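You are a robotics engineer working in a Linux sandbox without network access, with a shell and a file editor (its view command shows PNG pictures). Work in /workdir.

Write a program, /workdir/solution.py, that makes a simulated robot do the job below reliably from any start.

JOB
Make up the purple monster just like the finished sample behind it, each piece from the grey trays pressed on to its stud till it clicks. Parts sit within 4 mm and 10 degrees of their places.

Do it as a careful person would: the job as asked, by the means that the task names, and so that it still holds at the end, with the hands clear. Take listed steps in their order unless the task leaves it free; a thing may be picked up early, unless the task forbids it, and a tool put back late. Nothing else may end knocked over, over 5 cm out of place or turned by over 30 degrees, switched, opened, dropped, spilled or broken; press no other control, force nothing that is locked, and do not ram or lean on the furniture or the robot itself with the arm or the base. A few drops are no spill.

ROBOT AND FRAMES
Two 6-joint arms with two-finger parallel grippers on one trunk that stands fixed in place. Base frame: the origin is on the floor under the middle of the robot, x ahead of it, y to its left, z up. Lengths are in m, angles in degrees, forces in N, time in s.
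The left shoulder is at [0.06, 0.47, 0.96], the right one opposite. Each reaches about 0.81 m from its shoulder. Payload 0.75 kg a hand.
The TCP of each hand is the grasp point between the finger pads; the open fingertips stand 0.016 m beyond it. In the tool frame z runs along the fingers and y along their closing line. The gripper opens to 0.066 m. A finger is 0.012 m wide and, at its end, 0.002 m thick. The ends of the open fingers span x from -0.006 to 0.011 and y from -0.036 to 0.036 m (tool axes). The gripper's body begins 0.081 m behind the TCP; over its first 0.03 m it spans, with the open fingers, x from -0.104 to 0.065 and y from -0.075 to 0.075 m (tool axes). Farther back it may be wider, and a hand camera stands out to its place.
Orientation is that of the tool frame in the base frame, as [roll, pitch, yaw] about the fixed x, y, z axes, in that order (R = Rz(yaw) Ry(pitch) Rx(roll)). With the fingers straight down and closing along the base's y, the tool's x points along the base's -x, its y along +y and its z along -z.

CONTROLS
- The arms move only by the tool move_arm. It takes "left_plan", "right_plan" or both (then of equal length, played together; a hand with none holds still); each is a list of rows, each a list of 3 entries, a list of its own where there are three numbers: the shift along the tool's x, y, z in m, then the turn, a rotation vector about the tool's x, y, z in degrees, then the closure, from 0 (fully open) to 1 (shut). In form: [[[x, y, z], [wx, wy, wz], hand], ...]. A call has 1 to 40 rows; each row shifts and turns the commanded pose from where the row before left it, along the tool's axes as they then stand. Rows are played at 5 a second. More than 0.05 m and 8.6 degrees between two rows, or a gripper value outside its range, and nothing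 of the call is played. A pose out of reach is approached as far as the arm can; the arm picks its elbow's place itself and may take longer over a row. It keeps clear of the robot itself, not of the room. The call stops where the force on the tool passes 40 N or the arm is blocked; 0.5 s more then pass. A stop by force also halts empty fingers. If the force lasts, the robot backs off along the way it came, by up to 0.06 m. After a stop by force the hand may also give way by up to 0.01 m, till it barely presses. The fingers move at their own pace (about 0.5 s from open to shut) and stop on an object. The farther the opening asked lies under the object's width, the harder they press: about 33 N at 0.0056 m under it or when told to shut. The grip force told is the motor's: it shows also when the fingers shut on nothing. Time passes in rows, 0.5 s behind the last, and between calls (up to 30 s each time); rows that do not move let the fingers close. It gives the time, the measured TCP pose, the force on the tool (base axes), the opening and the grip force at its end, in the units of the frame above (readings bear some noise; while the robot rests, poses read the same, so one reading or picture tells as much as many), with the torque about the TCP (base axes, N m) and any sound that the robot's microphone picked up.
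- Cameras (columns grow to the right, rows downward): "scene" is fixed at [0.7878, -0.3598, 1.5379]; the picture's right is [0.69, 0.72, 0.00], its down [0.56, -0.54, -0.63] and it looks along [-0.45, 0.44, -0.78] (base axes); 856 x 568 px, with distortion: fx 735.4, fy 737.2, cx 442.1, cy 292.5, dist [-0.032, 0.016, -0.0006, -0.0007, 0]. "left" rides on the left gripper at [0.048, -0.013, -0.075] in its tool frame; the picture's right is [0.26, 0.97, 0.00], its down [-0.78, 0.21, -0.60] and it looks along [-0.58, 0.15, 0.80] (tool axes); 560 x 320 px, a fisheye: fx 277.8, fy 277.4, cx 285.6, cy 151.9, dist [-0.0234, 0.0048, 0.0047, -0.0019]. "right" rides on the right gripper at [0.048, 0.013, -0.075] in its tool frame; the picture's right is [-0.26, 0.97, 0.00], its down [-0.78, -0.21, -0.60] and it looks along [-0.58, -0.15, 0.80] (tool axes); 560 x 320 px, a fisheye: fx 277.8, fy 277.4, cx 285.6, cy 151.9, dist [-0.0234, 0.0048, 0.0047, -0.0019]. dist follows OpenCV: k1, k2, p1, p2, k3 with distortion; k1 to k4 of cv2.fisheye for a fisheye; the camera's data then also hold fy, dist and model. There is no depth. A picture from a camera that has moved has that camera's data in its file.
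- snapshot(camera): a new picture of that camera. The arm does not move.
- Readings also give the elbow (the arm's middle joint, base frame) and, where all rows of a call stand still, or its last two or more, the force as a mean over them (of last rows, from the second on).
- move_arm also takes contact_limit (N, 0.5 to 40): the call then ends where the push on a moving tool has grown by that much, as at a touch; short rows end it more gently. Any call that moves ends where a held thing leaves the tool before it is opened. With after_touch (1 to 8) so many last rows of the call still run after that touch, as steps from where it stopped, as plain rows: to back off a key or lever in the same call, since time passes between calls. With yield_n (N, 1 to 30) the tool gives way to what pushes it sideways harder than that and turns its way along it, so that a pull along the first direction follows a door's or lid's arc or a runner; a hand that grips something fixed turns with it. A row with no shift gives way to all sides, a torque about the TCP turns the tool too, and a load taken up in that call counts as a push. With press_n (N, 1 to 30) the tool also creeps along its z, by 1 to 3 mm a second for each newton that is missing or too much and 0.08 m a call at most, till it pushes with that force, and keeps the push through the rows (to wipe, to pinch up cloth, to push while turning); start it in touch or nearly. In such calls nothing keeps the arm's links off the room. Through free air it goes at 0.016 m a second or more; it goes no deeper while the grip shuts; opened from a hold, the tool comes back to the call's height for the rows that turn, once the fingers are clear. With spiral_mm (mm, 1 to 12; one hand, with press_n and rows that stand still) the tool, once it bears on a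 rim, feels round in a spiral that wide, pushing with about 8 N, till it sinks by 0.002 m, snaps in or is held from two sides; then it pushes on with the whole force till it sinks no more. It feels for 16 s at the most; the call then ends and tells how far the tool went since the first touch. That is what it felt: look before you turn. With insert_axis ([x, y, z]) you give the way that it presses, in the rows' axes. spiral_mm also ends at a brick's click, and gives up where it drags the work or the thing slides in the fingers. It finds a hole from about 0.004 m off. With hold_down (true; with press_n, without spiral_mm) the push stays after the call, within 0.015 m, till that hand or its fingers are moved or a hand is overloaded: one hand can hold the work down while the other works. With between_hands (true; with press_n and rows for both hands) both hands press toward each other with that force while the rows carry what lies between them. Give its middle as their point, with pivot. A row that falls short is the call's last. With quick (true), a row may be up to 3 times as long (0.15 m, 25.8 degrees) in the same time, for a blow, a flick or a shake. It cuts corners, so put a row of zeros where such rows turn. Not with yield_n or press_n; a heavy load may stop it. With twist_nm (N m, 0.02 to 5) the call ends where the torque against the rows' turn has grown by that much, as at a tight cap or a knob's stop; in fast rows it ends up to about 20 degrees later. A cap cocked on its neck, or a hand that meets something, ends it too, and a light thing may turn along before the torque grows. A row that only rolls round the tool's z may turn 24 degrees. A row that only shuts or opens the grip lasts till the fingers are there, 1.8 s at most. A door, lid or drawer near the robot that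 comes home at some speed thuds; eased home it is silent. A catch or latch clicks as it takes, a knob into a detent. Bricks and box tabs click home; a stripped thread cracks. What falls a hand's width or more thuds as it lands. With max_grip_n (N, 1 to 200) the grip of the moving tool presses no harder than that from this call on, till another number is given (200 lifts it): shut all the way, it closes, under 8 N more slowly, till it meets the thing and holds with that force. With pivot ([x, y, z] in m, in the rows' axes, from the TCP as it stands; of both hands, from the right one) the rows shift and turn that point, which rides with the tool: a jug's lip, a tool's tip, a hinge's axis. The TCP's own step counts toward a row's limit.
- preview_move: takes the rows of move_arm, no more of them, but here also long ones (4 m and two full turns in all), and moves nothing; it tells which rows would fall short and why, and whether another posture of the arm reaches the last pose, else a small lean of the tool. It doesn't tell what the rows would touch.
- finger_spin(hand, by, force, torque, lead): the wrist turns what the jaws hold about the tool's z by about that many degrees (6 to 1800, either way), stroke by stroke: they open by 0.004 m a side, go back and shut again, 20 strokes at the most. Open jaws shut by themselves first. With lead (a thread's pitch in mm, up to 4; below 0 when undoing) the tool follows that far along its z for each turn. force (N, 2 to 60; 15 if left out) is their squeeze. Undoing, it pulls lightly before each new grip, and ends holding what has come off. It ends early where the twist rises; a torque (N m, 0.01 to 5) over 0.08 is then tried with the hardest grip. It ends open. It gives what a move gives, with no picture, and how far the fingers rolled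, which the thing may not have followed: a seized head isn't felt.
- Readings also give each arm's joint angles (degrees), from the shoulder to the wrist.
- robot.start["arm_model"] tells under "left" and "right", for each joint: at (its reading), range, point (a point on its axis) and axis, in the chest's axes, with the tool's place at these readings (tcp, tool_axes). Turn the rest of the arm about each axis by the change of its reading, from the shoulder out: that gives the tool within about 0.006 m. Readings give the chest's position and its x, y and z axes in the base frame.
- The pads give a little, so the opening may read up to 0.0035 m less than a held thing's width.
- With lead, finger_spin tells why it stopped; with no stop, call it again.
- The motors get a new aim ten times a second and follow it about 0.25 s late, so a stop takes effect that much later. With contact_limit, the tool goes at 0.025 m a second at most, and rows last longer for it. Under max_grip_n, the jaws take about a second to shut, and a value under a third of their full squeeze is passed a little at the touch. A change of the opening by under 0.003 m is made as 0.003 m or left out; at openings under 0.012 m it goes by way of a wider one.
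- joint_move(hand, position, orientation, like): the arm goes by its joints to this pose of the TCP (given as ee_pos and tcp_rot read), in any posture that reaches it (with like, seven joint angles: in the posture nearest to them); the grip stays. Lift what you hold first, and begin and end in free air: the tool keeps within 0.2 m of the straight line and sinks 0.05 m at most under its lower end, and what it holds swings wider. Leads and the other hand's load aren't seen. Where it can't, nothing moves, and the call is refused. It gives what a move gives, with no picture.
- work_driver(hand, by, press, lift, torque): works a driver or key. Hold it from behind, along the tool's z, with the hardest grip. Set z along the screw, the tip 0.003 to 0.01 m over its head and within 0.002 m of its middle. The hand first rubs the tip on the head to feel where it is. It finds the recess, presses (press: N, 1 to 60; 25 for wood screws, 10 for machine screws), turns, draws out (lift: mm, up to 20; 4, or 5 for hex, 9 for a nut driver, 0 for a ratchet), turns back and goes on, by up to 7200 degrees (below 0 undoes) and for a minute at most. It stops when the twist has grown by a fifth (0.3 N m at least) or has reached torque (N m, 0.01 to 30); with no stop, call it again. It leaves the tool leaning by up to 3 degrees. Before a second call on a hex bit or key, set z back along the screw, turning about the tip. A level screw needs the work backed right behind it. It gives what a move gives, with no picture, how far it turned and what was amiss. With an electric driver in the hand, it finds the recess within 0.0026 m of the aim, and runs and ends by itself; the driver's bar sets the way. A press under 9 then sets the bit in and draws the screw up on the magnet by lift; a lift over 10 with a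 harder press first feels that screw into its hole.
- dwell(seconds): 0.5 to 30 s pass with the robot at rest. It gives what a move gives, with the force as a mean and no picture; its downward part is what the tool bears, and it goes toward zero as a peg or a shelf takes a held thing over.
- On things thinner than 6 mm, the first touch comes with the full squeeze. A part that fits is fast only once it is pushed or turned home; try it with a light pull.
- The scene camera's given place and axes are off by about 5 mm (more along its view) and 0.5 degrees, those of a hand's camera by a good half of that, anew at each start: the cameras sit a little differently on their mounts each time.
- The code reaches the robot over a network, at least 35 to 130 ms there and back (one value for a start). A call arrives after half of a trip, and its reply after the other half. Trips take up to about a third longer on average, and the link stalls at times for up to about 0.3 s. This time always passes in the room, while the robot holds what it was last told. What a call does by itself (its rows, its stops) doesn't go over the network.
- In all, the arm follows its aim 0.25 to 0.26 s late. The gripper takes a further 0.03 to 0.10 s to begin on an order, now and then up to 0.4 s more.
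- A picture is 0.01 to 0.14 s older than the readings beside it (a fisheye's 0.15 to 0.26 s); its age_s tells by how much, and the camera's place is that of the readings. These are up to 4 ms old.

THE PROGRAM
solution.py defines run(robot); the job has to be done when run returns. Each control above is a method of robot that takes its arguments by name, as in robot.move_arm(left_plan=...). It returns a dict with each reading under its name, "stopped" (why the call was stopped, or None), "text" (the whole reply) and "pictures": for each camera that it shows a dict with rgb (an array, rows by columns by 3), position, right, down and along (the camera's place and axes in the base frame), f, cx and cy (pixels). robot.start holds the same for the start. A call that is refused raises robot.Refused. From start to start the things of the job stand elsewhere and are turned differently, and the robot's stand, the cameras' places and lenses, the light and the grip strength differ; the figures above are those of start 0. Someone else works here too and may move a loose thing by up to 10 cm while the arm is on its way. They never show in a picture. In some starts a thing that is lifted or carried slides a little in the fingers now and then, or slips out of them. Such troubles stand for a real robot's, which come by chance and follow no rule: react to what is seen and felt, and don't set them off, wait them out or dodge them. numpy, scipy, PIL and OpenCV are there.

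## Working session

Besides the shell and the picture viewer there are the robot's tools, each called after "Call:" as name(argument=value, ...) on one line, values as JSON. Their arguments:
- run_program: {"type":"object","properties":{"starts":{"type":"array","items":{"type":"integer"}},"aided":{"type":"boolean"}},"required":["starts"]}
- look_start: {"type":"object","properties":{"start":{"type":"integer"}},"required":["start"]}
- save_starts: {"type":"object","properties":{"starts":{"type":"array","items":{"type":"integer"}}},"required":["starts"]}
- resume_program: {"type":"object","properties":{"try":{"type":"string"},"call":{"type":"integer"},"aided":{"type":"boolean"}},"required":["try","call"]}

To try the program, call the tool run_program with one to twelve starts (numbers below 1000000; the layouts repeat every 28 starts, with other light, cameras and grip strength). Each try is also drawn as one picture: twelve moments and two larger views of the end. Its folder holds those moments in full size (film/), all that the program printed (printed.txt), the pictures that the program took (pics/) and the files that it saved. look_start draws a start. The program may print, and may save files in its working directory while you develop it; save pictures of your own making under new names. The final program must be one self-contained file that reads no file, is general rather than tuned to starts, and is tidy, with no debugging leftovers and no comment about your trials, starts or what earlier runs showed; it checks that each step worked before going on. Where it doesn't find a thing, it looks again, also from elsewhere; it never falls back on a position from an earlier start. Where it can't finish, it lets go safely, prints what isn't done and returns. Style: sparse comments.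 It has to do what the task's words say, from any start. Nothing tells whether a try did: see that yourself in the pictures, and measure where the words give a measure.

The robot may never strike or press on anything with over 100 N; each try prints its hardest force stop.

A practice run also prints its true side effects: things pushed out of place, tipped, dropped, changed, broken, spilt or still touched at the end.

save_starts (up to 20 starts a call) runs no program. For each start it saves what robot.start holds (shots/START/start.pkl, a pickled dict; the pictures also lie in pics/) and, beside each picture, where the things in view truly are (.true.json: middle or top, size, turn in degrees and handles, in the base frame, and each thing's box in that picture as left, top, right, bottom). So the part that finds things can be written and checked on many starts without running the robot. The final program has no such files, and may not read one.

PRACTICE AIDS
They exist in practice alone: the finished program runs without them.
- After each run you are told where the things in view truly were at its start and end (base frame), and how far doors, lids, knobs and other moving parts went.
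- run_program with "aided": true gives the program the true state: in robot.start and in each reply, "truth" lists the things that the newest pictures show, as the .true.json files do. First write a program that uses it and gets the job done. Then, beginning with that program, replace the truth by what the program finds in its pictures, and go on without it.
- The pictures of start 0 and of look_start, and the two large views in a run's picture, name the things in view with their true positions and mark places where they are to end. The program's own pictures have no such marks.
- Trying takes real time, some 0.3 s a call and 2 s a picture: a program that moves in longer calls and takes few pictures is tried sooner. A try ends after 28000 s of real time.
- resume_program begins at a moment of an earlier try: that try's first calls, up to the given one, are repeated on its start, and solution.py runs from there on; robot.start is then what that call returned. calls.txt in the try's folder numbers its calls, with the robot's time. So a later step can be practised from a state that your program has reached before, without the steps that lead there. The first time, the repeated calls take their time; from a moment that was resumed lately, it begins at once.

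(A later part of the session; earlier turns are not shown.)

```bash
cd /workdir && cat src/d_arm.py src/e_things.py
```

```text
# ---------------------------------------------------------------- arms

JOINTS = [0, 1, 3, 4, 5, 6]
FULL_WIDTH = 0.066
STIFFNESS = np.array([2.3, 4.5, 4.5, 1.2, 2, 1.2]) / DEG
USABLE = np.array([(-150, 150), (-95, 66), (21, 165), (-125, 125), (6, 120), (-168, 168)]).T * DEG


class Trouble(Exception):
    """A step did not work; the job returns to a safe state and tries again."""


class Chain:
    """An arm's nominal kinematics."""

    def __init__(self, start, side):
        model = start['arm_model'][side]
        chest = np.array([0, 0, start['chest position'][2]])
        self.zero = np.radians(model['at'])[JOINTS]
        self.points = np.array(model['point'])[JOINTS] + chest
        self.axes = unit(np.array(model['axis'])[JOINTS])
        self.tool = pose(Rotation.from_matrix(np.array(model['tool_axes']).T).as_matrix(), model['tcp'] + chest)

    def forward(self, q):
        """The tool's pose, and each joint's axis and a point on it."""
        R, p, axes, points = np.eye(3), np.zeros(3), [], []
        for axis, point, angle in zip(self.axes, self.points, q - self.zero):
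            axes.append(R @ axis)
            points.append(R @ point + p)
            R = R @ turn(axis * angle)
            p = points[-1] - R @ point
        return pose(R, p) @ self.tool, np.array(axes), np.array(points)

    def jacobian(self, q):
        T, axes, points = self.forward(q)
        return T, np.r_[axes.T, np.cross(axes, T[:3, 3] - points).T]

    def solve(self, goal):
        """The joint angles for a pose, with the elbow up and the wrist bent forward; None if it is out of reach."""
        a, p, G = self.axes, self.points, goal @ inverse(self.tool)
        upper, fore, wrist = p[2] - p[1], p[4] - p[2], apply(G, p[4])
        bend = (norm(wrist - p[1]) ** 2 - upper @ upper - fore @ fore) / (2 * norm(upper) * norm(fore))
        if abs(bend) >= 1:
            return None
        waist = swing(a[0], p[4] - p[0], wrist - p[0])
        elbow = np.arccos(bend) - swing(a[2], upper, fore)
        shoulder = swing(a[1], upper + turn(a[2] * elbow) @ fore, (wrist - p[1]) @ turn(a[0] * waist))
        R = (turn(a[0] * waist) @ turn(a[1] * shoulder) @ turn(a[2] * elbow)).T @ G[:3, :3]
        pitch = np.arccos(np.clip(a[3] @ R @ a[5], -1, 1)) - swing(a[4], a[3], a[5])
        forearm = swing(a[3], turn(a[4] * pitch) @ a[5], R @ a[5])
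        roll = swing(a[5], a[4], R @ a[4] @ turn(a[3] * forearm) @ turn(a[4] * pitch))
        return wrap(self.zero + [waist, shoulder, elbow, forearm, pitch, roll])

    def read(self, T, rough):
        """The joint angles that best agree with a pose and with rough angles."""
        weight = np.r_[[600] * 3, [1e4] * 3, [600] * 6]
        F, J = self.jacobian(rough)
        error = np.r_[turn_of(T[:3, :3] @ F[:3, :3].T), T[:3, 3] - F[:3, 3], np.zeros(6)]
        return rough + np.linalg.lstsq(np.r_[J, np.eye(6)] * weight[:, None], error * weight, rcond=None)[0]

    def weight(self, q):
        """The torque of gravity on each joint."""
        T, axes, points = self.forward(q)
        centres = np.array([(points[1] + points[2]) / 2, (points[2] + points[4]) / 2, apply(T, [-0.01, 0, -0.12])])
        borne = np.array([[0.8], [0.75], [0.8]]) * (np.arange(6) < [[2], [3], [6]])
        moment = borne.T @ centres - borne.sum(0)[:, None] * points
        return 9.81 * (axes[:, 1] * moment[:, 0] - axes[:, 0] * moment[:, 1])


def hand_parts(width):
    return [(solid, EY * side * width / 2) for side in (-1, 1) for solid in FINGERS[side]]


class Arm:
    """An arm as a frame of the belief, at its true TCP, with the means to move it."""

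    def __init__(self, robot, belief, side):
        self.robot, self.belief, self.side = robot, belief, side
        self.chain = Chain(robot.start, side)
        self.shoulder = self.chain.points[1]
        self.base = Frame(belief, pose(p=self.shoulder), spread(0.6, 5))
        self.bend = Numbers(belief, np.r_[np.zeros(6), .0, .05, .07, .3, 1, 0, np.zeros(6)] * DEG,
                            np.r_[1.5, 1.5, 1.5, 3.5, 3, 3, 0, .1, .15, .7, 1, 1, 0, 0, .1, .3, .3, .3] * DEG)
        self.wobble = Frame(belief, pose(), spread(0.12, 0.4))
        self.q = np.radians(robot.start[side + '_joint angles'])[JOINTS]
        self.clicked = False
        self.take(robot.start)
        self.aim, self.command = self.q, self.chain.forward(self.q)[0]
        mount = inverse(self.command) @ told_pose(robot.start['pictures'][side])
        self.camera = Frame(belief, mount, spread(0.3, 2.5), self)
        self.casts, self.faint = [colour_cast(robot.start['pictures'][side])], set()
        self.in_step = self.parked = False
        self.other = self.load = None
        self.closure = 0.0
        self.drag = np.zeros((2, 6))
        self.way = np.ones(6, int)

    def take(self, reply):
        self.time = reply['time_s']
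        R = Rotation.from_euler('xyz', reply[self.side + '_tcp_rot'], degrees=True).as_matrix()
        rough = np.radians(reply[self.side + '_joint angles'])[JOINTS]
        q = self.chain.read(pose(R, reply[self.side + '_ee_pos']), rough)
        share = np.exp(-np.abs(q - self.q).sum() / (60 * DEG))
        self.wobble.T = between(pose(), self.wobble.T, share)
        self.wobble.loosen(spread(0.12, 0.4) * np.sqrt(1 - share ** 2), share)
        self.q = q
        self.width, self.force = reply[self.side + '_grip_width'], norm(reply[self.side + '_contact_force'])
        self.clicked |= 'snap' in str(reply.get('heard', ''))

    def bending(self, q):
        load = self.chain.weight(q)
        return np.hstack([np.eye(6), np.diag(load), np.diag(np.tanh(load / 0.1))])

    def posture(self, q):
        """The tool's true pose at these readings, and spheres along the arm's two long links."""
        T, _, points = self.chain.forward(q + self.bending(q) @ self.bend.values)
        B = self.base.T @ pose(p=-self.shoulder)
        links = np.r_[np.linspace(points[1], points[2], 7), np.linspace(points[2], points[4], 8)]
        return B @ T @ self.wobble.T, spheres(apply(B, links), 0.05)

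    @property
    def world(self):
        return self.posture(self.q)[0]

    def linear(self):
        G = self.bending(self.q)
        T, axes, points = self.chain.forward(self.q + G @ self.bend.values)
        B = self.base.T @ pose(p=-self.shoulder)
        T = B @ T @ self.wobble.T
        J = np.zeros((6, len(self.belief.P)))
        J[:, self.base.index] = adjoint(self.base.T)
        J[:, self.bend.index] = adjoint(B) @ np.r_[axes.T, np.cross(points, axes).T] @ G
        J[:, self.wobble.index] = adjoint(T)
        return T, J

    def solve(self, T, slack=0.0):
        """The readings at which the tool truly has the pose T, or None if the arm can't hold it well."""
        q = bent = self.chain.solve(shifted(inverse(self.base.T) @ T @ inverse(self.wobble.T), self.shoulder))
        if bent is not None:
            for _ in range(3):
                q = bent - self.bending(q) @ self.bend.values
            if np.all((q > USABLE[0] - slack) & (q < USABLE[1] + slack)):
                return q
        return None

    def reach(self, T):
        q = self.solve(T, 5 * DEG)
        if q is None:
            raise Trouble(f'the {self.side} arm does not reach')
        return q

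    def balls(self, q, width):
        T, links = self.posture(q)
        parts = hand_parts(width) + [(solid, np.zeros(3)) for solid in HOUSING]
        return np.concatenate([links] + [moved(T @ pose(p=offset), solid.balls) for solid, offset in parts])

    def lead(self, q, way):
        """How far ahead of q the motors must be aimed for each joint to get there moving this way (-1 to 1)."""
        droop = -self.chain.weight(q) * np.array([0, .19, .17, .2, .2, .2]) * DEG
        return droop + self.drag.mean(0) + way * (self.friction(q) + (self.drag[1] - self.drag[0]) / 2)

    def friction(self, q):
        return (np.r_[.18, [.15] * 5] + np.array([0, .1, .08, 0, 0, 0]) * np.abs(self.chain.weight(q))) * DEG

    def play(self, aims, opening=None, still=0):
        """Sends the motors through these joint angles."""
        if opening is not None:
            self.closure = float(np.clip(1 - opening / FULL_WIDTH, 0, 1))
        rows = []
        for q in aims:
            for T in stepped(self.command, self.chain.forward(q)[0], 0.04, 8 * DEG):
                step = inverse(self.command) @ T
                shift, spin = step[:3, 3].round(4), np.degrees(turn_of(step)).round(1)
                rows.append([shift.tolist(), spin.tolist(), self.closure])
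                self.command = self.command @ pose(turn(spin * DEG), shift)
            self.aim, self.parked = q, False
        rows += [[[0, 0, 0], [0, 0, 0], self.closure]] * still
        for k in range(0, len(rows), 40):
            reply = self.robot.move_arm(**{self.side + '_plan': rows[k:k + 40]})
            self.take(reply)
            self.other.take(reply)
            fault = reply['stopped'] or ('out of reach' in reply['text'] and 'out of reach')
            if fault:
                for arm in (self, self.other) if reply['stopped'] else (self,):
                    arm.aim, arm.command, arm.in_step = arm.q, arm.chain.forward(arm.q)[0], False
                raise Trouble(f'the {self.side} arm stopped: {fault}')

    def jump(self, q):
        """Goes a short way by the joints, in free air; the robot's aim is exactly known afterwards."""
        aim = q + self.lead(q, 0)
        T = self.chain.forward(aim)[0]
        with suppress(self.robot.Refused):
            self.take(self.robot.joint_move(hand=self.side, position=T[:3, 3].tolist(),
                                            orientation=Rotation.from_matrix(T[:3, :3]).as_euler('xyz', True).tolist(),
                                            like=np.insert(np.degrees(aim), 2, 0).tolist()))
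            self.aim, self.command, self.in_step = aim, T, True

    def follow(self, path, opening=None):
        """Moves through these readings."""
        steps = np.diff([self.q] + list(path), axis=0)
        ways = np.clip(steps / (0.1 * DEG), -1, 1)
        aims = [q + self.lead(q, way) for q, way in zip(path, ways)]
        self.play(aims + [path[-1] + self.lead(path[-1], 0.6 * ways[-1])], opening, still=2)

    def move(self, *goals, step=0.02, opening=None):
        """Moves along straight lines through true poses."""
        legs = zip((self.world,) + goals, goals)
        self.follow([self.reach(T) for A, B in legs for T in stepped(A, B, step, 6 * DEG)], opening)

    def ease(self):
        """Stops pressing on whatever the hand touches."""
        self.play(np.linspace(self.aim, self.q + self.lead(self.q, 0), 4)[1:], still=1)

    def rates(self, q, direction):
        """The joints' turn for each metre that the tool shifts along a direction."""
        J = self.chain.jacobian(q)[1] * np.r_[[0.2] * 3, [1] * 3][:, None]
        return np.linalg.solve(J.T @ J + 1e-4 * np.eye(6), J[3:].T @ direction)

    def give(self, force, point):
        """How far the joints give way to a force at a point of the tool."""
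        _, axes, points = self.chain.forward(self.q)
        return np.cross(axes, apply(self.world, point) - points) @ force / STIFFNESS

    def creep(self, aims):
        """Plays joint angles and then rocks the hand a little, which makes the robot take up small changes of aim."""
        rocked = aims[-1] - np.r_[np.zeros(5), self.way[5] * DEG]
        self.play(list(aims) + [rocked, aims[-1]] * 2)

    def arrive(self, T, direction, point=np.zeros(3), tolerance=0.6 * MM, tries=4):
        """Comes to T along a direction, every joint's play taken up; returns how far the point is off."""
        q = self.reach(T)
        self.way = np.where(self.rates(q, direction) < 0, -1, 1)
        for _ in range(tries):
            aim = q + self.lead(q, self.way)
            run_up = self.way * (2.4 * self.friction(q) + 0.25 * DEG)
            self.creep([aim - share * run_up for share in (1, 1, 0.66, 0.33, 0)])
            error = apply(self.world, point) - apply(T, point)
            if norm(error) < 8 * MM:
                self.drag[(self.way + 1) // 2, range(6)] += 0.6 * np.clip(q - self.q, -0.5 * DEG, 0.5 * DEG)
                self.drag = np.clip(self.drag, -0.8 * DEG, 0.8 * DEG)
            if norm(np.cross(error, direction)) < tolerance and abs(error @ direction) < 1.2 * MM:
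                break
        return norm(error)

    def look(self):
        picture = self.robot.snapshot(camera=self.side)['pictures'][self.side]
        self.casts.append(colour_cast(picture))
        return View(picture, np.median(self.casts, 0), self.faint)


# ---------------------------------------------------------------- things

def piece_spheres(kind):
    z, r = np.array(PROFILES[kind]).T * MM
    first = 0.7 * r.max() if kind in CUFFS else min(r.max(), z[-1] / 2)
    along = np.linspace(first, max(z[-1] - 0.8 * r.max(), z[-1] / 2), int(z[-1] / 0.009))
    return spheres(np.outer(along, EZ), np.minimum(np.interp(along, z, r) + 1 * MM, r.max()))


def body_spheres(radius):
    pins = [apply(stud_pose(name), EZ * 4 * MM) for name in DESIGN]
    grid = corners(np.linspace(-38, 38, 5), np.linspace(-52, 52, 6), [21])
    return np.r_[spheres(grid, radius * MM), spheres(pins, 4 * MM)]


def headings(count, span=2 * np.pi):
    return [turn(EZ * a) for a in np.arange(count) * span / count]


def pinch(point, floor, direction, tilt):
    """The hand's pose with a point between its fingers, which reach down to a floor at most."""
    R = lean(direction, tilt)
    G = pose(R, point - R @ [3.3 * MM, 0, 0])
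    return G @ pose(p=-EZ * max((floor - apply(G, FINGERTIP)[:, 2].min()) / np.cos(tilt), 5 * MM))


class Thing(Frame):
    """Something on the table: solids to see it by, and spheres to keep clear of."""
    cell, enough, mark_weight = 3 * MM, 0.6, 0.35

    def __init__(self, belief, name, solids, balls, anchor):
        super().__init__(belief, pose(), np.zeros(6))
        self.name, self.solids, self.balls, self.anchor = name, solids, balls, np.array(anchor, float)
        self.pattern = solids
        self.tokens = solids[:1] + [solid for solid in solids if solid.colours == ('black',)]
        self.known, self.lost = False, True
        self.false_places = []

    @property
    def missing(self):
        return self.lost or (isinstance(self.parent, Thing) and self.parent.lost)

    @property
    def middle(self):
        return apply(self.world, self.anchor)

    def sight_range(self, lens):
        """How far off the thing is still seen well from a lens."""
        return 0.55

    def refuted_by(self, shares):
        return max(shares) < 0.25

    def height(self, R):
        """How high the anchor is over the ground when the thing is turned by R."""
        return self.anchor[2]

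    def tumble(self):
        """Allows for the thing lying in any way that it can."""

    def doubt(self, degrees, mm):
        """Allows for the thing having slid."""
        self.loosen(spread(degrees * EZ, mm * (EX + EY)))

    def found_at(self, T):
        self.put(T, spread(10 * EZ, 30 * (EX + EY)))
        self.known, self.lost = True, False


class Body(Thing):
    mark_weight, enough = 0.7, 0.75

    def __init__(self, belief):
        studs = {name: stud_solids(name) for name in DESIGN}
        super().__init__(belief, 'body', sum(studs.values(), [CUSHION]), body_spheres(22), EZ * 44 * MM)
        self.core = body_spheres(15)
        self.spots = {name: solids[0] for name, solids in studs.items() if solids[0].facing[2]}
        self.pattern = [CUSHION, *self.spots.values()]
        self.postures = headings(60)

    def refuted_by(self, shares):
        return min(shares) < 0.25 and max(shares) < 0.7

    def take_on(self, piece):
        """The piece is on its stud now; on the face it shows in the stud's place."""
        piece.put(piece.stud, spread(1, 0.5), self)
        piece.lost = False
        if piece.on_top:
            self.spots[piece.place] = turned(PROFILES[piece.kind], ['not purple'], piece.stud, facing=EZ)
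            self.pattern = [CUSHION, *self.spots.values()]


class Tray(Thing):
    cell, enough = 5 * MM, 0.45
    HALF = np.array([0.13, 0.09])

    def __init__(self, belief):
        rim = np.r_[corners(np.linspace(-126, 126, 32), (-86, 86), [6]),
                    corners((-126, 126), np.linspace(-80, 80, 21), [6])]
        super().__init__(belief, 'tray', [tray_solid()], spheres(rim, 4.5 * MM), EZ * 8 * MM)
        self.postures = headings(45, np.pi)

    def sight_range(self, lens):
        return 0.55 if lens[2] > TABLE_Z + 0.2 else 0

    def beyond(self, X):
        """How far points lie outside the tray's outline, seen from above."""
        over = np.abs(apply(inverse(self.world), X)[..., :2]) - self.HALF
        return norm(np.maximum(over, 0)) + np.minimum(over.max(-1), 0)


class Sample(Thing):
    """The finished monster on its stand; x points away from its face."""
    MONSTER = pose(turn(-EZ * 90 * DEG) @ turn(EX * 70.8 * DEG), [0.020, 0, 0.1625])
    enough = 0.3

    def __init__(self, belief):
        either = {'arm': ('purple', 'red', 'yellow'), 'leg': ('teal', 'red', 'yellow'), 'button': ('blue', 'orange')}
        solids, legs, balls = [], [], [moved(self.MONSTER, body_spheres(22))]
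        for name, (kind, colours, _, _) in DESIGN.items():
            T = self.MONSTER @ stud_pose(name)
            solids.append(piece_solid(kind, either.get(kind, colours), T))
            legs += limb_halves(kind, either[kind], T) if kind == 'leg' else []
            balls.append(moved(T, piece_spheres(kind)))
        balls = np.concatenate(balls) + [0, 0, 0, 8 * MM]
        stand = np.r_[corners(np.linspace(-42, 42, 6), np.linspace(-58, 58, 8), [10]),
                      corners([25], [0], range(30, 150, 20))]
        trunk = Solid(apply(self.MONSTER, CUSHION.points), ['purple'], apply(self.MONSTER, cushion(24, 9)), noise=2.0)
        super().__init__(belief, 'sample', [trunk] + solids, np.r_[balls, spheres(stand, 16 * MM)],
                         (legs[0].centre + legs[2].centre) / 2)
        self.pattern = legs
        self.postures = [turn(EZ * a * DEG) for a in range(-45, 46, 15)]

    def sight_range(self, lens):
        return 0.75


class Piece(Thing):
    """A loose piece; its origin is the mouth of its socket and z its axis."""
    cell = 1.5 * MM
    GRIPS = {'leg': 22, 'arm': 22, 'horn': 12, 'ear': 12, 'big eye': 11.5, 'small eye': 10.5, 'nose': 8.5, 'button': 8}

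    def __init__(self, belief, name):
        self.kind, self.colours, _, axis = DESIGN[name]
        z, r = np.array(PROFILES[self.kind]).T * MM
        super().__init__(belief, name, [piece_solid(self.kind, self.colours)] + piece_marks(self.kind),
                         piece_spheres(self.kind), EZ * z[-1] / 2)
        if self.kind in CUFFS:
            self.pattern = limb_halves(self.kind, self.colours) + self.solids[1:]
        self.skin = revolve(PROFILES[self.kind], 32)
        self.on_top, self.width = bool(axis[2]), 2 * r.max()
        self.grip_point = EZ * self.GRIPS[self.kind] * MM
        self.place = name
        self.postures = [np.eye(3)] if self.on_top else self.tilted(90, 24)
        self.tumbled = self.studied = self.strayed = False
        self.stopovers, self.misses, self.cross = [], [], None

    @property
    def fixed(self):
        return isinstance(self.parent, Body)

    @property
    def stud(self):
        return stud_pose(self.place)

    @property
    def ambiguous(self):
        """Whether it may be lying otherwise than single pictures suggest."""
        return not self.studied and (self.kind == 'ear' or self.tumbled and self.kind not in CUFFS)

    @staticmethod
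    def tilted(degrees, count):
        return [R @ turn(EY * degrees * DEG) for R in headings(count)]

    def tumble(self):
        self.tumbled, self.studied = True, False
        self.postures = [R for tilt in RESTING_TILTS[self.kind] for R in self.tilted(tilt, 24 if tilt % 180 else 1)]

    def drop(self):
        self.hang_on(None)
        self.T = shifted(self.T, EZ * (TRAY_Z + self.width / 2 - self.middle[2]))
        self.tumble()
        self.lost = True

    def sight_range(self, lens):
        return min(0.45, 0.15 + 0.9 * (lens[2] - TABLE_Z))

    def height(self, R):
        return ((self.anchor - self.skin) @ R[2]).max()

    def resting(self, R, ground):
        """The piece's pose when it lies on a point of the ground, turned by R."""
        return pose(R, ground + EZ * self.height(R) - R @ self.anchor)

    def doubt(self, degrees, mm):
        if isinstance(self.parent, Arm):
            self.loosen(spread(2 * degrees * EY, mm * (0.6 * EX + EZ)))
        elif not self.fixed:
            super().doubt(degrees, mm)

    def found_at(self, T):
        tilt = 5 if self.tumbled else 0.7 if self.on_top else 1.5
        self.put(T, spread(np.array([tilt, tilt, 12]), np.array([15, 15, 3 if self.tumbled else 0.6])))
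        self.known, self.lost, self.studied, self.cross = True, False, False, None

    def turned_to(self, R):
        return pose(R, self.middle - R @ self.anchor)

    def twist(self, R, S):
        """The least turn about a stud at S that sets the piece's cross right, if it has one and is turned by R."""
        if self.cross is None:
            return 0.0
        return wrap(4 * swing(S[:3, 2], R @ level(self.cross), S[:3, :3] @ level(CROSS))) / 4

    def grasp(self, T, direction, tilt, skew=0.0, lift=0.0):
        """The hand's pose on the piece at T; unless skewed or lifted, it reaches to the ground, across the axis."""
        if abs(T[2, 2]) < 0.97:
            direction += wrap(2 * (heading(T[:3, 2]) - direction)) / 2 + skew
        return pinch(apply(T, self.grip_point), apply(T, self.skin)[:, 2].min() + 2.5 * MM + lift, direction, tilt)

    def makeshifts(self):
        """Skews and lifts of the hand for a piece that is hemmed in."""
        skews = (30, -30, 60, -60, 90) if self.anchor[2] < 0.015 and self.kind != 'button' else (15, -15)
        return [(0, 4.5 * MM)] + [(skew * DEG, 0) for skew in skews]
```

```bash
cd /workdir && cat src/f_sight.py src/g_world.py
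```

```text
# ---------------------------------------------------------------- sight

def square(reach, cell):
    offsets = np.arange(-int(reach / cell), int(reach / cell) + 1) * cell
    return np.stack(np.meshgrid(offsets, offsets, [0]), -1)[:, :, 0]


def stamp(P, half):
    """The filled outline of points, in a square of cells around the origin."""
    outline = cv2.convexHull(((P[:, :2] + half) * 16).astype(np.int32))
    return cv2.fillConvexPoly(np.zeros((2 * half + 1,) * 2, np.float32), outline, 1, shift=4)


class Sight:
    """Sets the belief by one picture. Parts are (frame, solid, place of the solid in the frame)."""

    def __init__(self, view, camera, parts):
        self.view, self.camera, self.parts = view, camera, parts
        self.belief = camera.belief
        self.support = {}

    def places(self):
        lens = inverse(self.camera.world)
        frames = {frame: lens @ frame.world for frame in {part[0] for part in self.parts}}
        self.placed = [frames[frame] @ place for frame, _, place in self.parts]
        self.centres = np.array([apply(T, part[1].centre) for part, T in zip(self.parts, self.placed)])
        self.radii = np.array([part[1].radius for part in self.parts])
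        return self.placed

    def in_sight(self, index):
        """The stretches of a part's outline that the picture should show."""
        (frame, solid, _), T, centre = self.parts[index], self.placed[index], self.centres[index]
        reach = solid.radius / norm(centre) * self.view.focus[0]
        if not solid.faces(-unit(centre) @ T[:3, :3]) or not self.view.within(self.view.project(centre), -reach):
            return np.zeros((0, 3)), np.zeros((0, 2)), np.zeros((0, 2))
        X, U, N = self.view.outline(solid, T)
        Y = apply(T, X)
        ok = self.view.within(U) & (Y[:, 2] > 0.3 * norm(Y))
        if solid.colours == ('dark',):
            ok &= X[:, 2] > -22 * MM
        gaps = norm(np.cross(unit(centre), self.centres)) - solid.radius * norm(self.centres) / norm(centre)
        for k in np.flatnonzero(gaps < self.radii + 0.005):
            owner, other, _ = self.parts[k]
            if k != index and ok.any() and other.colours != ('grey',):
                back = inverse(self.placed[k])
                soft = other is CUSHION or (owner is frame and other.facing is None)
                blends = other.colours == ('dark',) or other.colours[:1] == solid.colours[:1]
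                ok[ok] = ~other.hides(back[:3, 3], apply(back, Y[ok]), -1.5 * MM if soft else 1 * MM, blends)
        return X[ok], U[ok], N[ok]

    def information(self, frame, X, M, noise, N=None, softness=1e3):
        """The information in points X of a frame that lie on the planes M through the lens."""
        lens, lens_moves = self.linear(self.camera)
        T, moves = self.linear(frame)
        X, M = apply(T, X), M @ lens[:3, :3].T
        scale = self.view.focus[0] / norm(X - lens[:3, 3])
        r = ((X - lens[:3, 3]) * M).sum(1) * scale
        A = np.c_[np.cross(X, M), M] * scale[:, None]
        weight = 1 / (1 + (r / softness) ** 2) / noise ** 2
        if N is not None:
            # An outline may as a whole look a little swollen or shifted.
            weight *= min(1, 60 / len(r))
            A = np.c_[A, 0.6 * noise * N, np.full(len(r), 1.2 * noise)]
        H, g = A.T @ (A * weight[:, None]), A.T @ (weight * r)
        if N is not None:
            K = H[:6, 6:] @ np.linalg.inv(H[6:, 6:] + np.eye(3))
            H, g = H[:6, :6] - K @ H[6:, :6], g[:6] - K @ g[6:]
        J = moves - lens_moves
        return J.T @ H @ J, J.T @ g, r

    def linear(self, frame):
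        if frame not in self.linears:
            self.linears[frame] = frame.linear()
        return self.linears[frame]

    def capture(self, thing):
        """Finds a thing near where it should be; returns how well it shows there, or None if it is out of sight."""
        self.places()
        self.linears = {}
        index = [k for k, (frame, solid, _) in enumerate(self.parts) if frame is thing and solid in thing.tokens]
        outlines = [(self.parts[k][1], *self.in_sight(k)) for k in index]
        count = sum(len(U) for _, _, U, _ in outlines)
        size = outlines[0][0].radius / norm(self.centres[index[0]]) * self.view.focus[0]
        if count < np.clip(0.7 * size, 12, 50):
            return None
        outlines = [outline for outline in outlines if len(outline[1]) >= 6]
        middle = np.concatenate([X for _, X, _, _ in outlines]).mean(0)
        at = self.view.project(apply(self.placed[index[0]], middle))
        (lens, lens_moves), (world, moves) = self.linear(self.camera), self.linear(thing)
        M = self.view.planes(np.array([at, at]), np.eye(2)) @ lens[:3, :3].T
        point = apply(world, middle)
        A = np.c_[np.cross(point, M), M] @ (moves - lens_moves) * self.view.focus[0] / norm(point - lens[:3, 3])
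        depth = np.clip(0.15 * size, 2, 10)
        S = A @ self.belief.P @ A.T + (1 + 0.3 * depth) ** 2 * np.eye(2)
        span = np.minimum(3.5 * np.sqrt(np.diag(S)) + 2 * depth, 110)
        shifts = np.stack(np.meshgrid(*[np.linspace(-s, s, 2 * int(min(s, 24)) + 1) for s in span]), -1).reshape(-1, 2)
        few = slice(None, None, 1 + count // 70)
        score = np.mean([self.view.match(solid.colours, U[few], N[few], shifts, min(depth, 2 + len(U) / 12))
                         for solid, _, U, N in outlines], 0)
        surprise = np.einsum('ij,jk,ik->i', shifts, np.linalg.inv(S), shifts)
        best = np.argmax(score - 0.05 * np.log1p(surprise))
        if score[best] > SEEN and (surprise[best] > 8 or np.trace(S) > 30):
            if surprise[best] > 8:
                thing.doubt(6, 8)

            def measure(_):
                self.linears = {}
                return self.information(thing, np.array([middle, middle]), M, 1 + 0.3 * depth)[:2]

            M = self.view.planes(np.array([at, at]) + shifts[best], np.eye(2))
            self.belief.fit(measure, 2)
        return score[best]

    def refine(self, frames):
        """Fits the outlines of these frames; support then holds for each solid how many points were due and fit."""
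        reaches, found = (8, 8, 5, 5, 3, 3), []

        def measure(k):
            if k % 2 == 0:
                self.places()
                found.clear()
                for index, (frame, solid, place) in enumerate(self.parts):
                    if frame in frames and solid.colours:
                        X, U, N = self.in_sight(index)
                        if len(X) >= 4:
                            fuzz = solid.fuzz * self.view.focus[0] / norm(apply(self.placed[index], X)).mean()
                            noise = max(solid.noise, fuzz)
                            mark = solid.facing is not None
                            reach = min(reaches[k], 4) if mark else reaches[k] + 2 * (noise - solid.noise)
                            E, ok = self.view.edges(solid.colours, U, N, reach)
                            found.append((frame, solid, apply(place, X[ok]), E[ok], N[ok], len(X), noise))
            H, g = np.zeros_like(self.belief.P), np.zeros(len(self.belief.P))
            self.support, self.linears = {}, {}
            for frame, solid, X, E, N, due, noise in found:
                self.support[frame, solid] = due, 0
                if len(X) >= max(4, 0.25 * due):
                    dH, dg, r = self.information(frame, X, self.view.planes(E, N), noise, N, noise * reaches[k] / 2)
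                    H, g = H + dH, g + dg
                    self.support[frame, solid] = due, (np.abs(r) < 1 + 2 * noise - solid.noise).sum()
            return H, g

        self.belief.fit(measure, len(reaches))

    def agreement(self, thing):
        """The shares of a thing's main outlines and of its marks that fit, where enough of them was due."""
        shares = []
        for mark in (False, True):
            counts = [n for (frame, solid), n in self.support.items()
                      if frame is thing and mark == (solid.facing is not None)]
            due, fit = np.sum(counts + [(0, 0)], 0)
            if due >= (40 if isinstance(thing, Body) else 10):
                shares.append(fit / due)
        return shares

    def pixels(self, thing, X):
        """The pixels of a square grid of points, and where nothing else would hide the thing."""
        Y = apply(inverse(self.camera.world), X)
        U = self.view.project(Y)
        plain = self.view.within(U, 2) & (Y[..., 2] > 0.4 * norm(Y))
        coarse, ok = Y[::2, ::2], plain[::2, ::2].copy()
        for (frame, solid, _), T in zip(self.parts, self.places()):
            beneath = solid.colours == ('grey',) and not isinstance(thing, Tray)
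            if frame is not thing and solid.facing is None and not beneath and ok.any():
                back = inverse(T)
                ok[ok] = ~solid.hides(back[:3, 3], apply(back, coarse[ok]), 1.5 * MM, solid is not CUSHION)
        return U, plain & np.kron(ok, np.ones((2, 2), bool))[:len(X), :len(X)]

    def locate(self, thing, centre, reach, penalty):
        """Searches a level square for a thing in any of its postures; gives a score and the place of its anchor."""
        extent = 1.5 * max(norm(solid.centre - thing.anchor) + solid.radius for solid in thing.pattern)
        X = centre + square(reach + extent, thing.cell)
        U, plain = self.pixels(thing, X)
        toward = unit(self.camera.world[:3, 3] - centre)
        half = int(extent / thing.cell)
        maps = {}
        for colours in {solid.colours for solid in thing.pattern}:
            layers = [sample(field, U) for field in self.view.fields(colours)]
            if colours[0] in ('white', 'black'):
                box = np.ones((int((0.04 if colours[0] == 'white' else 0.014) / thing.cell),) * 2, np.uint8)
                layers = [np.minimum(cv2.morphologyEx(layer, cv2.MORPH_TOPHAT, box), 1.2) for layer in layers]
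            maps[colours] = np.where(plain, np.max(layers, 0), 0.3).astype(np.float32)
        barred = 9.0 * (np.abs(X - centre).max(-1) > reach) + penalty(X)
        best = -np.inf, None, None
        for R in thing.postures:
            score, kernels = -barred, {}
            seen = [solid for solid in thing.pattern if solid.faces(toward @ R)]
            marks = sum(solid.facing is not None for solid in seen)
            for solid in seen:
                P = (solid.points - thing.anchor) @ R.T
                inner = stamp((P - toward * P[:, 2:] / max(toward[2], 0.3)) / thing.cell, half)
                band = 2 * int(np.clip(0.25 * np.sqrt(inner.sum() / np.pi), 2, 4)) + 1
                outer = cv2.dilate(inner, cv2.getStructuringElement(cv2.MORPH_ELLIPSE, (band, band))) - inner
                weight = 1 / (len(seen) - marks) if solid.facing is None else thing.mark_weight / marks
                kernel = weight * (inner / max(inner.sum(), 1) - outer / max(outer.sum(), 1))
                kernels[solid.colours] = kernels.get(solid.colours, 0) + kernel
                score = score - 0.15 * weight * (solid.facing is not None)
            for colours, kernel in kernels.items():
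                score = score + cv2.filter2D(maps[colours], -1, kernel.astype(np.float32))
            if score.max() > best[0]:
                best = score.max(), R, X.reshape(-1, 3)[score.argmax()]
        return best

    def stitches(self, button):
        """The angle of a button's cross about its axis; None if the picture does not show it clearly."""
        rings = revolve([(PROFILES['button'][-1][0], r) for r in (2, 2.7, 3.4, 4.1)], 48)
        T = inverse(self.camera.world) @ button.world
        U = self.view.project(apply(T, square(2.1 * MM, 0.35 * MM).reshape(-1, 1, 3) + rings))
        in_view = norm(T[:3, 3]) < 0.26 and unit(T[:3, 3]) @ T[:3, 2] < -0.4 and self.view.within(U).all()
        held = button.parent is self.camera.parent
        if in_view and (held or sample(self.view.mask(*button.colours), U).mean() > 0.35):
            waves = np.fft.rfft(1 - sample(self.view.hsv[1], U).reshape(-1, 4, 48).mean(1)) / 48
            wave = waves[np.abs(waves[:, 4]).argmax()]
            if abs(wave[4]) > max(0.025, *np.abs(wave[[1, 2, 3, 5]])):
                return -np.angle(wave[4]) / 4
        return None

    def compare(self, piece):
        """For each posture of a piece, the area (mm2) by which the picture shows its colour and its pupil there."""
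        cell, sight_line = 0.5 * MM, piece.middle - self.camera.world[:3, 3]
        A, half = axes_along(unit(sight_line)), int(piece.solids[0].radius / cell) + 6
        grid = square((half + 6) * cell, cell)
        U, plain = self.pixels(piece, piece.middle + grid @ A.T)
        inner, outer = plain & (norm(grid) < 0.35 * piece.width), plain & (norm(grid) > 0.7 * piece.width)
        if min(inner.sum(), outer.sum()) < 100:
            return np.zeros(len(piece.postures))
        layer = max((sample(field, U) for field in self.view.fields(piece.colours)),
                    key=lambda layer: np.median(layer[inner]) - np.median(layer[outer]))
        colour, dark = 2 * layer - 1, 0 * layer
        if piece.kind in PUPILS:
            on, off = np.median(layer[inner]), np.median(layer[outer])
            colour = np.clip((layer - (on + off) / 2) / max(on - off, 0.5), -0.5, 0.5)
            dark = cv2.morphologyEx(sample(self.view.mask('black'), U), cv2.MORPH_TOPHAT, np.ones((25, 25), np.uint8))
            dark = np.clip(2.5 * dark - 1.5, -1.5, 1.5)
        scores = []
        for R in piece.postures:
            shapes = [(X - piece.anchor) @ R.T @ A for X in (piece.skin, COLLAR, piece.solids[-1].points)]
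            wool, collar, pupil = (stamp(P / (1 + P[:, 2:] / norm(sight_line)) / cell, half) for P in shapes)
            away = R[:, 2] @ A[:, 2]
            if piece.kind in PUPILS:
                pupil *= 1 - wool * (away > 0.15)
                wool = np.maximum(wool, collar) * (1 - pupil)
            else:
                wool *= 1 - collar * (away > -0.1)
            fit = sum(cv2.matchTemplate(np.float32(field * plain), shape, cv2.TM_CCORR)
                      for field, shape in ((colour, wool), (dark, pupil)))
            scores.append(fit.max() * (cell / MM) ** 2)
        return np.array(scores)


# ---------------------------------------------------------------- world

BODY_TOP = 0.0428
FACE_PINS = np.array([stud for _, _, stud, axis in DESIGN.values() if axis[2]]) * MM
# The front of the deck that the arms stand on, with room for a hand that is aimed deeper than it goes.
DECK = np.r_[spheres(corners([160], range(-640, 641, 20), (775, 805, 835)), 0.022),
             spheres(corners((100, 30), range(-640, 641, 40), [815]), 0.045)]


class World:
    """What the robot knows of the table, kept up to date by the hands' cameras."""

    def __init__(self, robot):
        self.belief = Belief()
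        self.arms = self.left, self.right = [Arm(robot, self.belief, side) for side in ('left', 'right')]
        self.left.other, self.right.other = self.right, self.left
        self.body, self.sample = Body(self.belief), Sample(self.belief)
        self.trays = [Tray(self.belief), Tray(self.belief)]
        self.pieces = [Piece(self.belief, name) for name in DESIGN]
        self.things = [self.body, self.sample] + self.trays + self.pieces
        self.field, self.backdrop = None, np.zeros((0, 4))
        self.seen = set()

    def fence(self):
        """The table is known to be there, and free of other things, between the trays and the body."""
        outline = np.concatenate([apply(thing.world, thing.solids[0].points) for thing in self.trays + [self.body]])
        ring = outline[ConvexHull(outline[:, :2]).vertices] * [1, 1, 0]
        self.field = Solid(np.r_[ring, ring + 2 * EZ])
        X = corners(range(0, 900, 3), range(-700, 900, 25), [1000 * TABLE_Z]).reshape(300, -1, 3)
        inside = self.field.outside(X) < 0
        far = np.where(inside, X[..., 0], 0).max(0)
        edge = np.c_[maximum_filter1d(far, 5), X[0, :, 1:]][far > 0]
        rows = (0.055, 0.025, 0.025), (0.11, 0.025, 0.045), (0.27, 0.1, 0.1)
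        self.backdrop = np.concatenate([spheres(edge + [back, 0, up], radius) for back, up, radius in rows])

    def unfence(self, piece, room):
        """Where a piece lies, there is some room around it."""
        self.backdrop = self.backdrop[norm(self.backdrop[:, :3] - piece.middle) > self.backdrop[:, 3] + room]

    def ground(self, X):
        on_tray = np.any([tray.beyond(X) < 0 for tray in self.trays if tray.known], 0)
        return np.where(on_tray, TRAY_Z, TABLE_Z)

    def obstacles(self, *without):
        """Spheres of all that stands on the table, but for these things and what they bear."""
        things = [t for t in self.things if t.known and t not in without and t.parent not in self.arms + list(without)]
        return np.concatenate([DECK, self.backdrop] + [moved(thing.world, thing.balls) for thing in things])

    def sight(self, arm, view):
        parts = [(thing, solid, pose()) for thing in self.things if not thing.missing for solid in thing.solids]
        parts += [(hand, solid, pose(p=offset)) for hand in self.arms for solid, offset in hand_parts(hand.width)]
        return Sight(view, arm.camera, parts + [(arm.other, solid, pose()) for solid in HOUSING])

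    def unload(self, arm):
        """Notes that what a hand holds stays where it is from now on."""
        thing, arm.load = arm.load, None
        if thing is self.body:
            W = thing.world
            thing.put(pose(turn(EZ * heading(W[:3, 0])), [*W[:2, 3], TABLE_Z]), spread(6 * EZ, 3 * (EX + EY)))
        elif thing and arm.clicked:
            self.body.take_on(thing)
        elif thing:
            thing.hang_on(None)
            thing.loosen(spread(2, 1))

    def check_load(self, arm):
        piece = arm.load
        if isinstance(piece, Piece) and arm.width < piece.width - 6 * MM:
            piece.drop()
            arm.load = None
            for twin in self.pieces:
                if twin.colours == piece.colours and not twin.fixed:
                    twin.tumble()
            raise Trouble(f'the {piece.name} slipped out')

    def look(self, arm, *needed):
        """Takes a picture and goes by it; the needed things have to be about where they were."""
        self.check_load(arm)
        view = arm.look()
        self.sight(arm, view).refine([arm])
        before = [thing.world for thing in needed]
        for thing in self.things:
            thing.doubt(0.15, 0.2)
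        self.settle(arm, view, self.things)
        for thing in self.things:
            if thing.known and thing.lost:
                self.spot(arm, view, thing, thing.middle, 0.13)
        self.read_crosses(arm, view)
        for thing, T in zip(needed, before):
            if thing.missing or np.any(np.greater(apart(T, thing.world), (0.02, 25 * DEG))):
                raise Trouble(f'the {thing.name} is not where it was')
        return view

    def read_crosses(self, arm, view):
        for piece in self.pieces:
            if piece.kind == 'button' and not piece.missing:
                cross = self.sight(arm, view).stitches(piece)
                piece.cross = piece.cross if cross is None else cross

    def mistaken(self, thing):
        """Whether a loose piece seems to be just where another piece or a pin of the face is."""
        if thing.parent or not isinstance(thing, Piece):
            return False
        others = [(p.middle, p.width) for p in self.pieces if p is not thing and not p.missing]
        others += [(X + 4 * MM * EZ, 0.013) for X in apply(self.body.world, FACE_PINS) if not self.body.lost]
        return any(norm(X - thing.middle) < 0.3 * (width + thing.width) for X, width in others)

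    def settle(self, arm, view, things):
        """Fits these things to a picture; loose ones that it does not show where they should be are lost."""
        sight, lens = self.sight(arm, view), arm.camera.world[:3, 3]
        things = [t for t in things if not t.missing and norm(t.middle - lens) < t.sight_range(lens)]
        saved = self.belief.save()
        scores = {thing: sight.capture(thing) for thing in things}
        sight.refine([arm] + [t for t in things if scores[t] is not None or t.parent or t is self.body])
        shares = {thing: sight.agreement(thing) for thing in things}
        self.seen = {thing for thing in things if shares[thing] and max(shares[thing]) > 0.4}
        wrong = [t for t in things if (shares[t] and t.refuted_by(shares[t])) or self.mistaken(t)]
        if wrong:
            self.belief.restore(saved)
            for thing in wrong:
                thing.lost = not thing.parent
                thing.false_places.append(thing.middle)
            self.settle(arm, view, [thing for thing in things if thing not in wrong])

    def spot(self, arm, view, thing, centre, reach):
        """Searches a picture for a missing thing around a point; tells whether it was found."""
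        def unlikely(X):
            cost = 0.5 * norm((X - centre)[..., :2]) * thing.known
            if isinstance(thing, Piece):
                cost += (self.ground(X) < TRAY_Z) * (0.05 if self.field else 9)
                cost += (self.field.outside(X) > 0.02) * (0.12 if thing.strayed else 9) if self.field else 0
            return cost + sum(0.06 * (norm((X - p)[..., :2]) < 0.012) for p in thing.false_places[-4:])

        def off_body(X):
            X = apply(inverse(self.body.world), X)[..., :2]
            at_pin = norm(X[..., None, :] - FACE_PINS[:, :2]).min(-1) < 0.011
            return 0.15 + 9.0 * (at_pin | np.any(np.abs(X) > [0.055, 0.07], -1))

        sight, lens = self.sight(arm, view), arm.camera.world[:3, 3]
        if norm((centre - lens)[:2]) > thing.sight_range(lens) + reach - 0.1:
            return False
        levels, finds = [(TRAY_Z if isinstance(thing, Piece) else TABLE_Z, unlikely)], []
        if isinstance(thing, Piece) and thing.tumbled and not self.body.missing:
            levels.append((TABLE_Z + BODY_TOP, off_body))
        for floor, penalty in levels:
            point = sight.locate(thing, np.r_[centre[:2], floor + thing.height(thing.postures[0])], reach, penalty)[2]
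            score, R, point = sight.locate(thing, point, 6 * thing.cell, penalty)
            if score > thing.enough:
                height = (self.ground(point) if floor == TRAY_Z else floor) + thing.height(R)
                point = lens + (point - lens) * (height - lens[2]) / (point[2] - lens[2])
                finds.append((score, pose(R, point - R @ thing.anchor)))
        for _, T in sorted(finds, key=first_item, reverse=True):
            saved = self.belief.save()
            thing.found_at(T)
            self.settle(arm, view, [thing])
            if thing in self.seen:
                return True
            self.belief.restore(saved)
        return False

    def read_sample(self, arm, view):
        """Gives pieces that differ only in colour the places that they have on the sample."""
        def shows(place, piece):
            tip = apply(Sample.MONSTER @ stud_pose(place), 1.7 * piece.anchor)
            point = apply(inverse(arm.camera.world) @ self.sample.world, tip)
            return sample(view.mask(piece.colours[-1]), view.project(point) + NEARBY).mean()

        for a, b in combinations(self.pieces, 2):
            if a.kind == b.kind and a.colours != b.colours:
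                if shows(a.place, b) + shows(b.place, a) > shows(a.place, a) + shows(b.place, b) + 0.4:
                    a.place, b.place = b.place, a.place

    def misfit(self, piece):
        """Where a piece's socket is in the frame of its stud."""
        return (inverse(self.body.world @ piece.stud) @ piece.world)[:3, 3]
```

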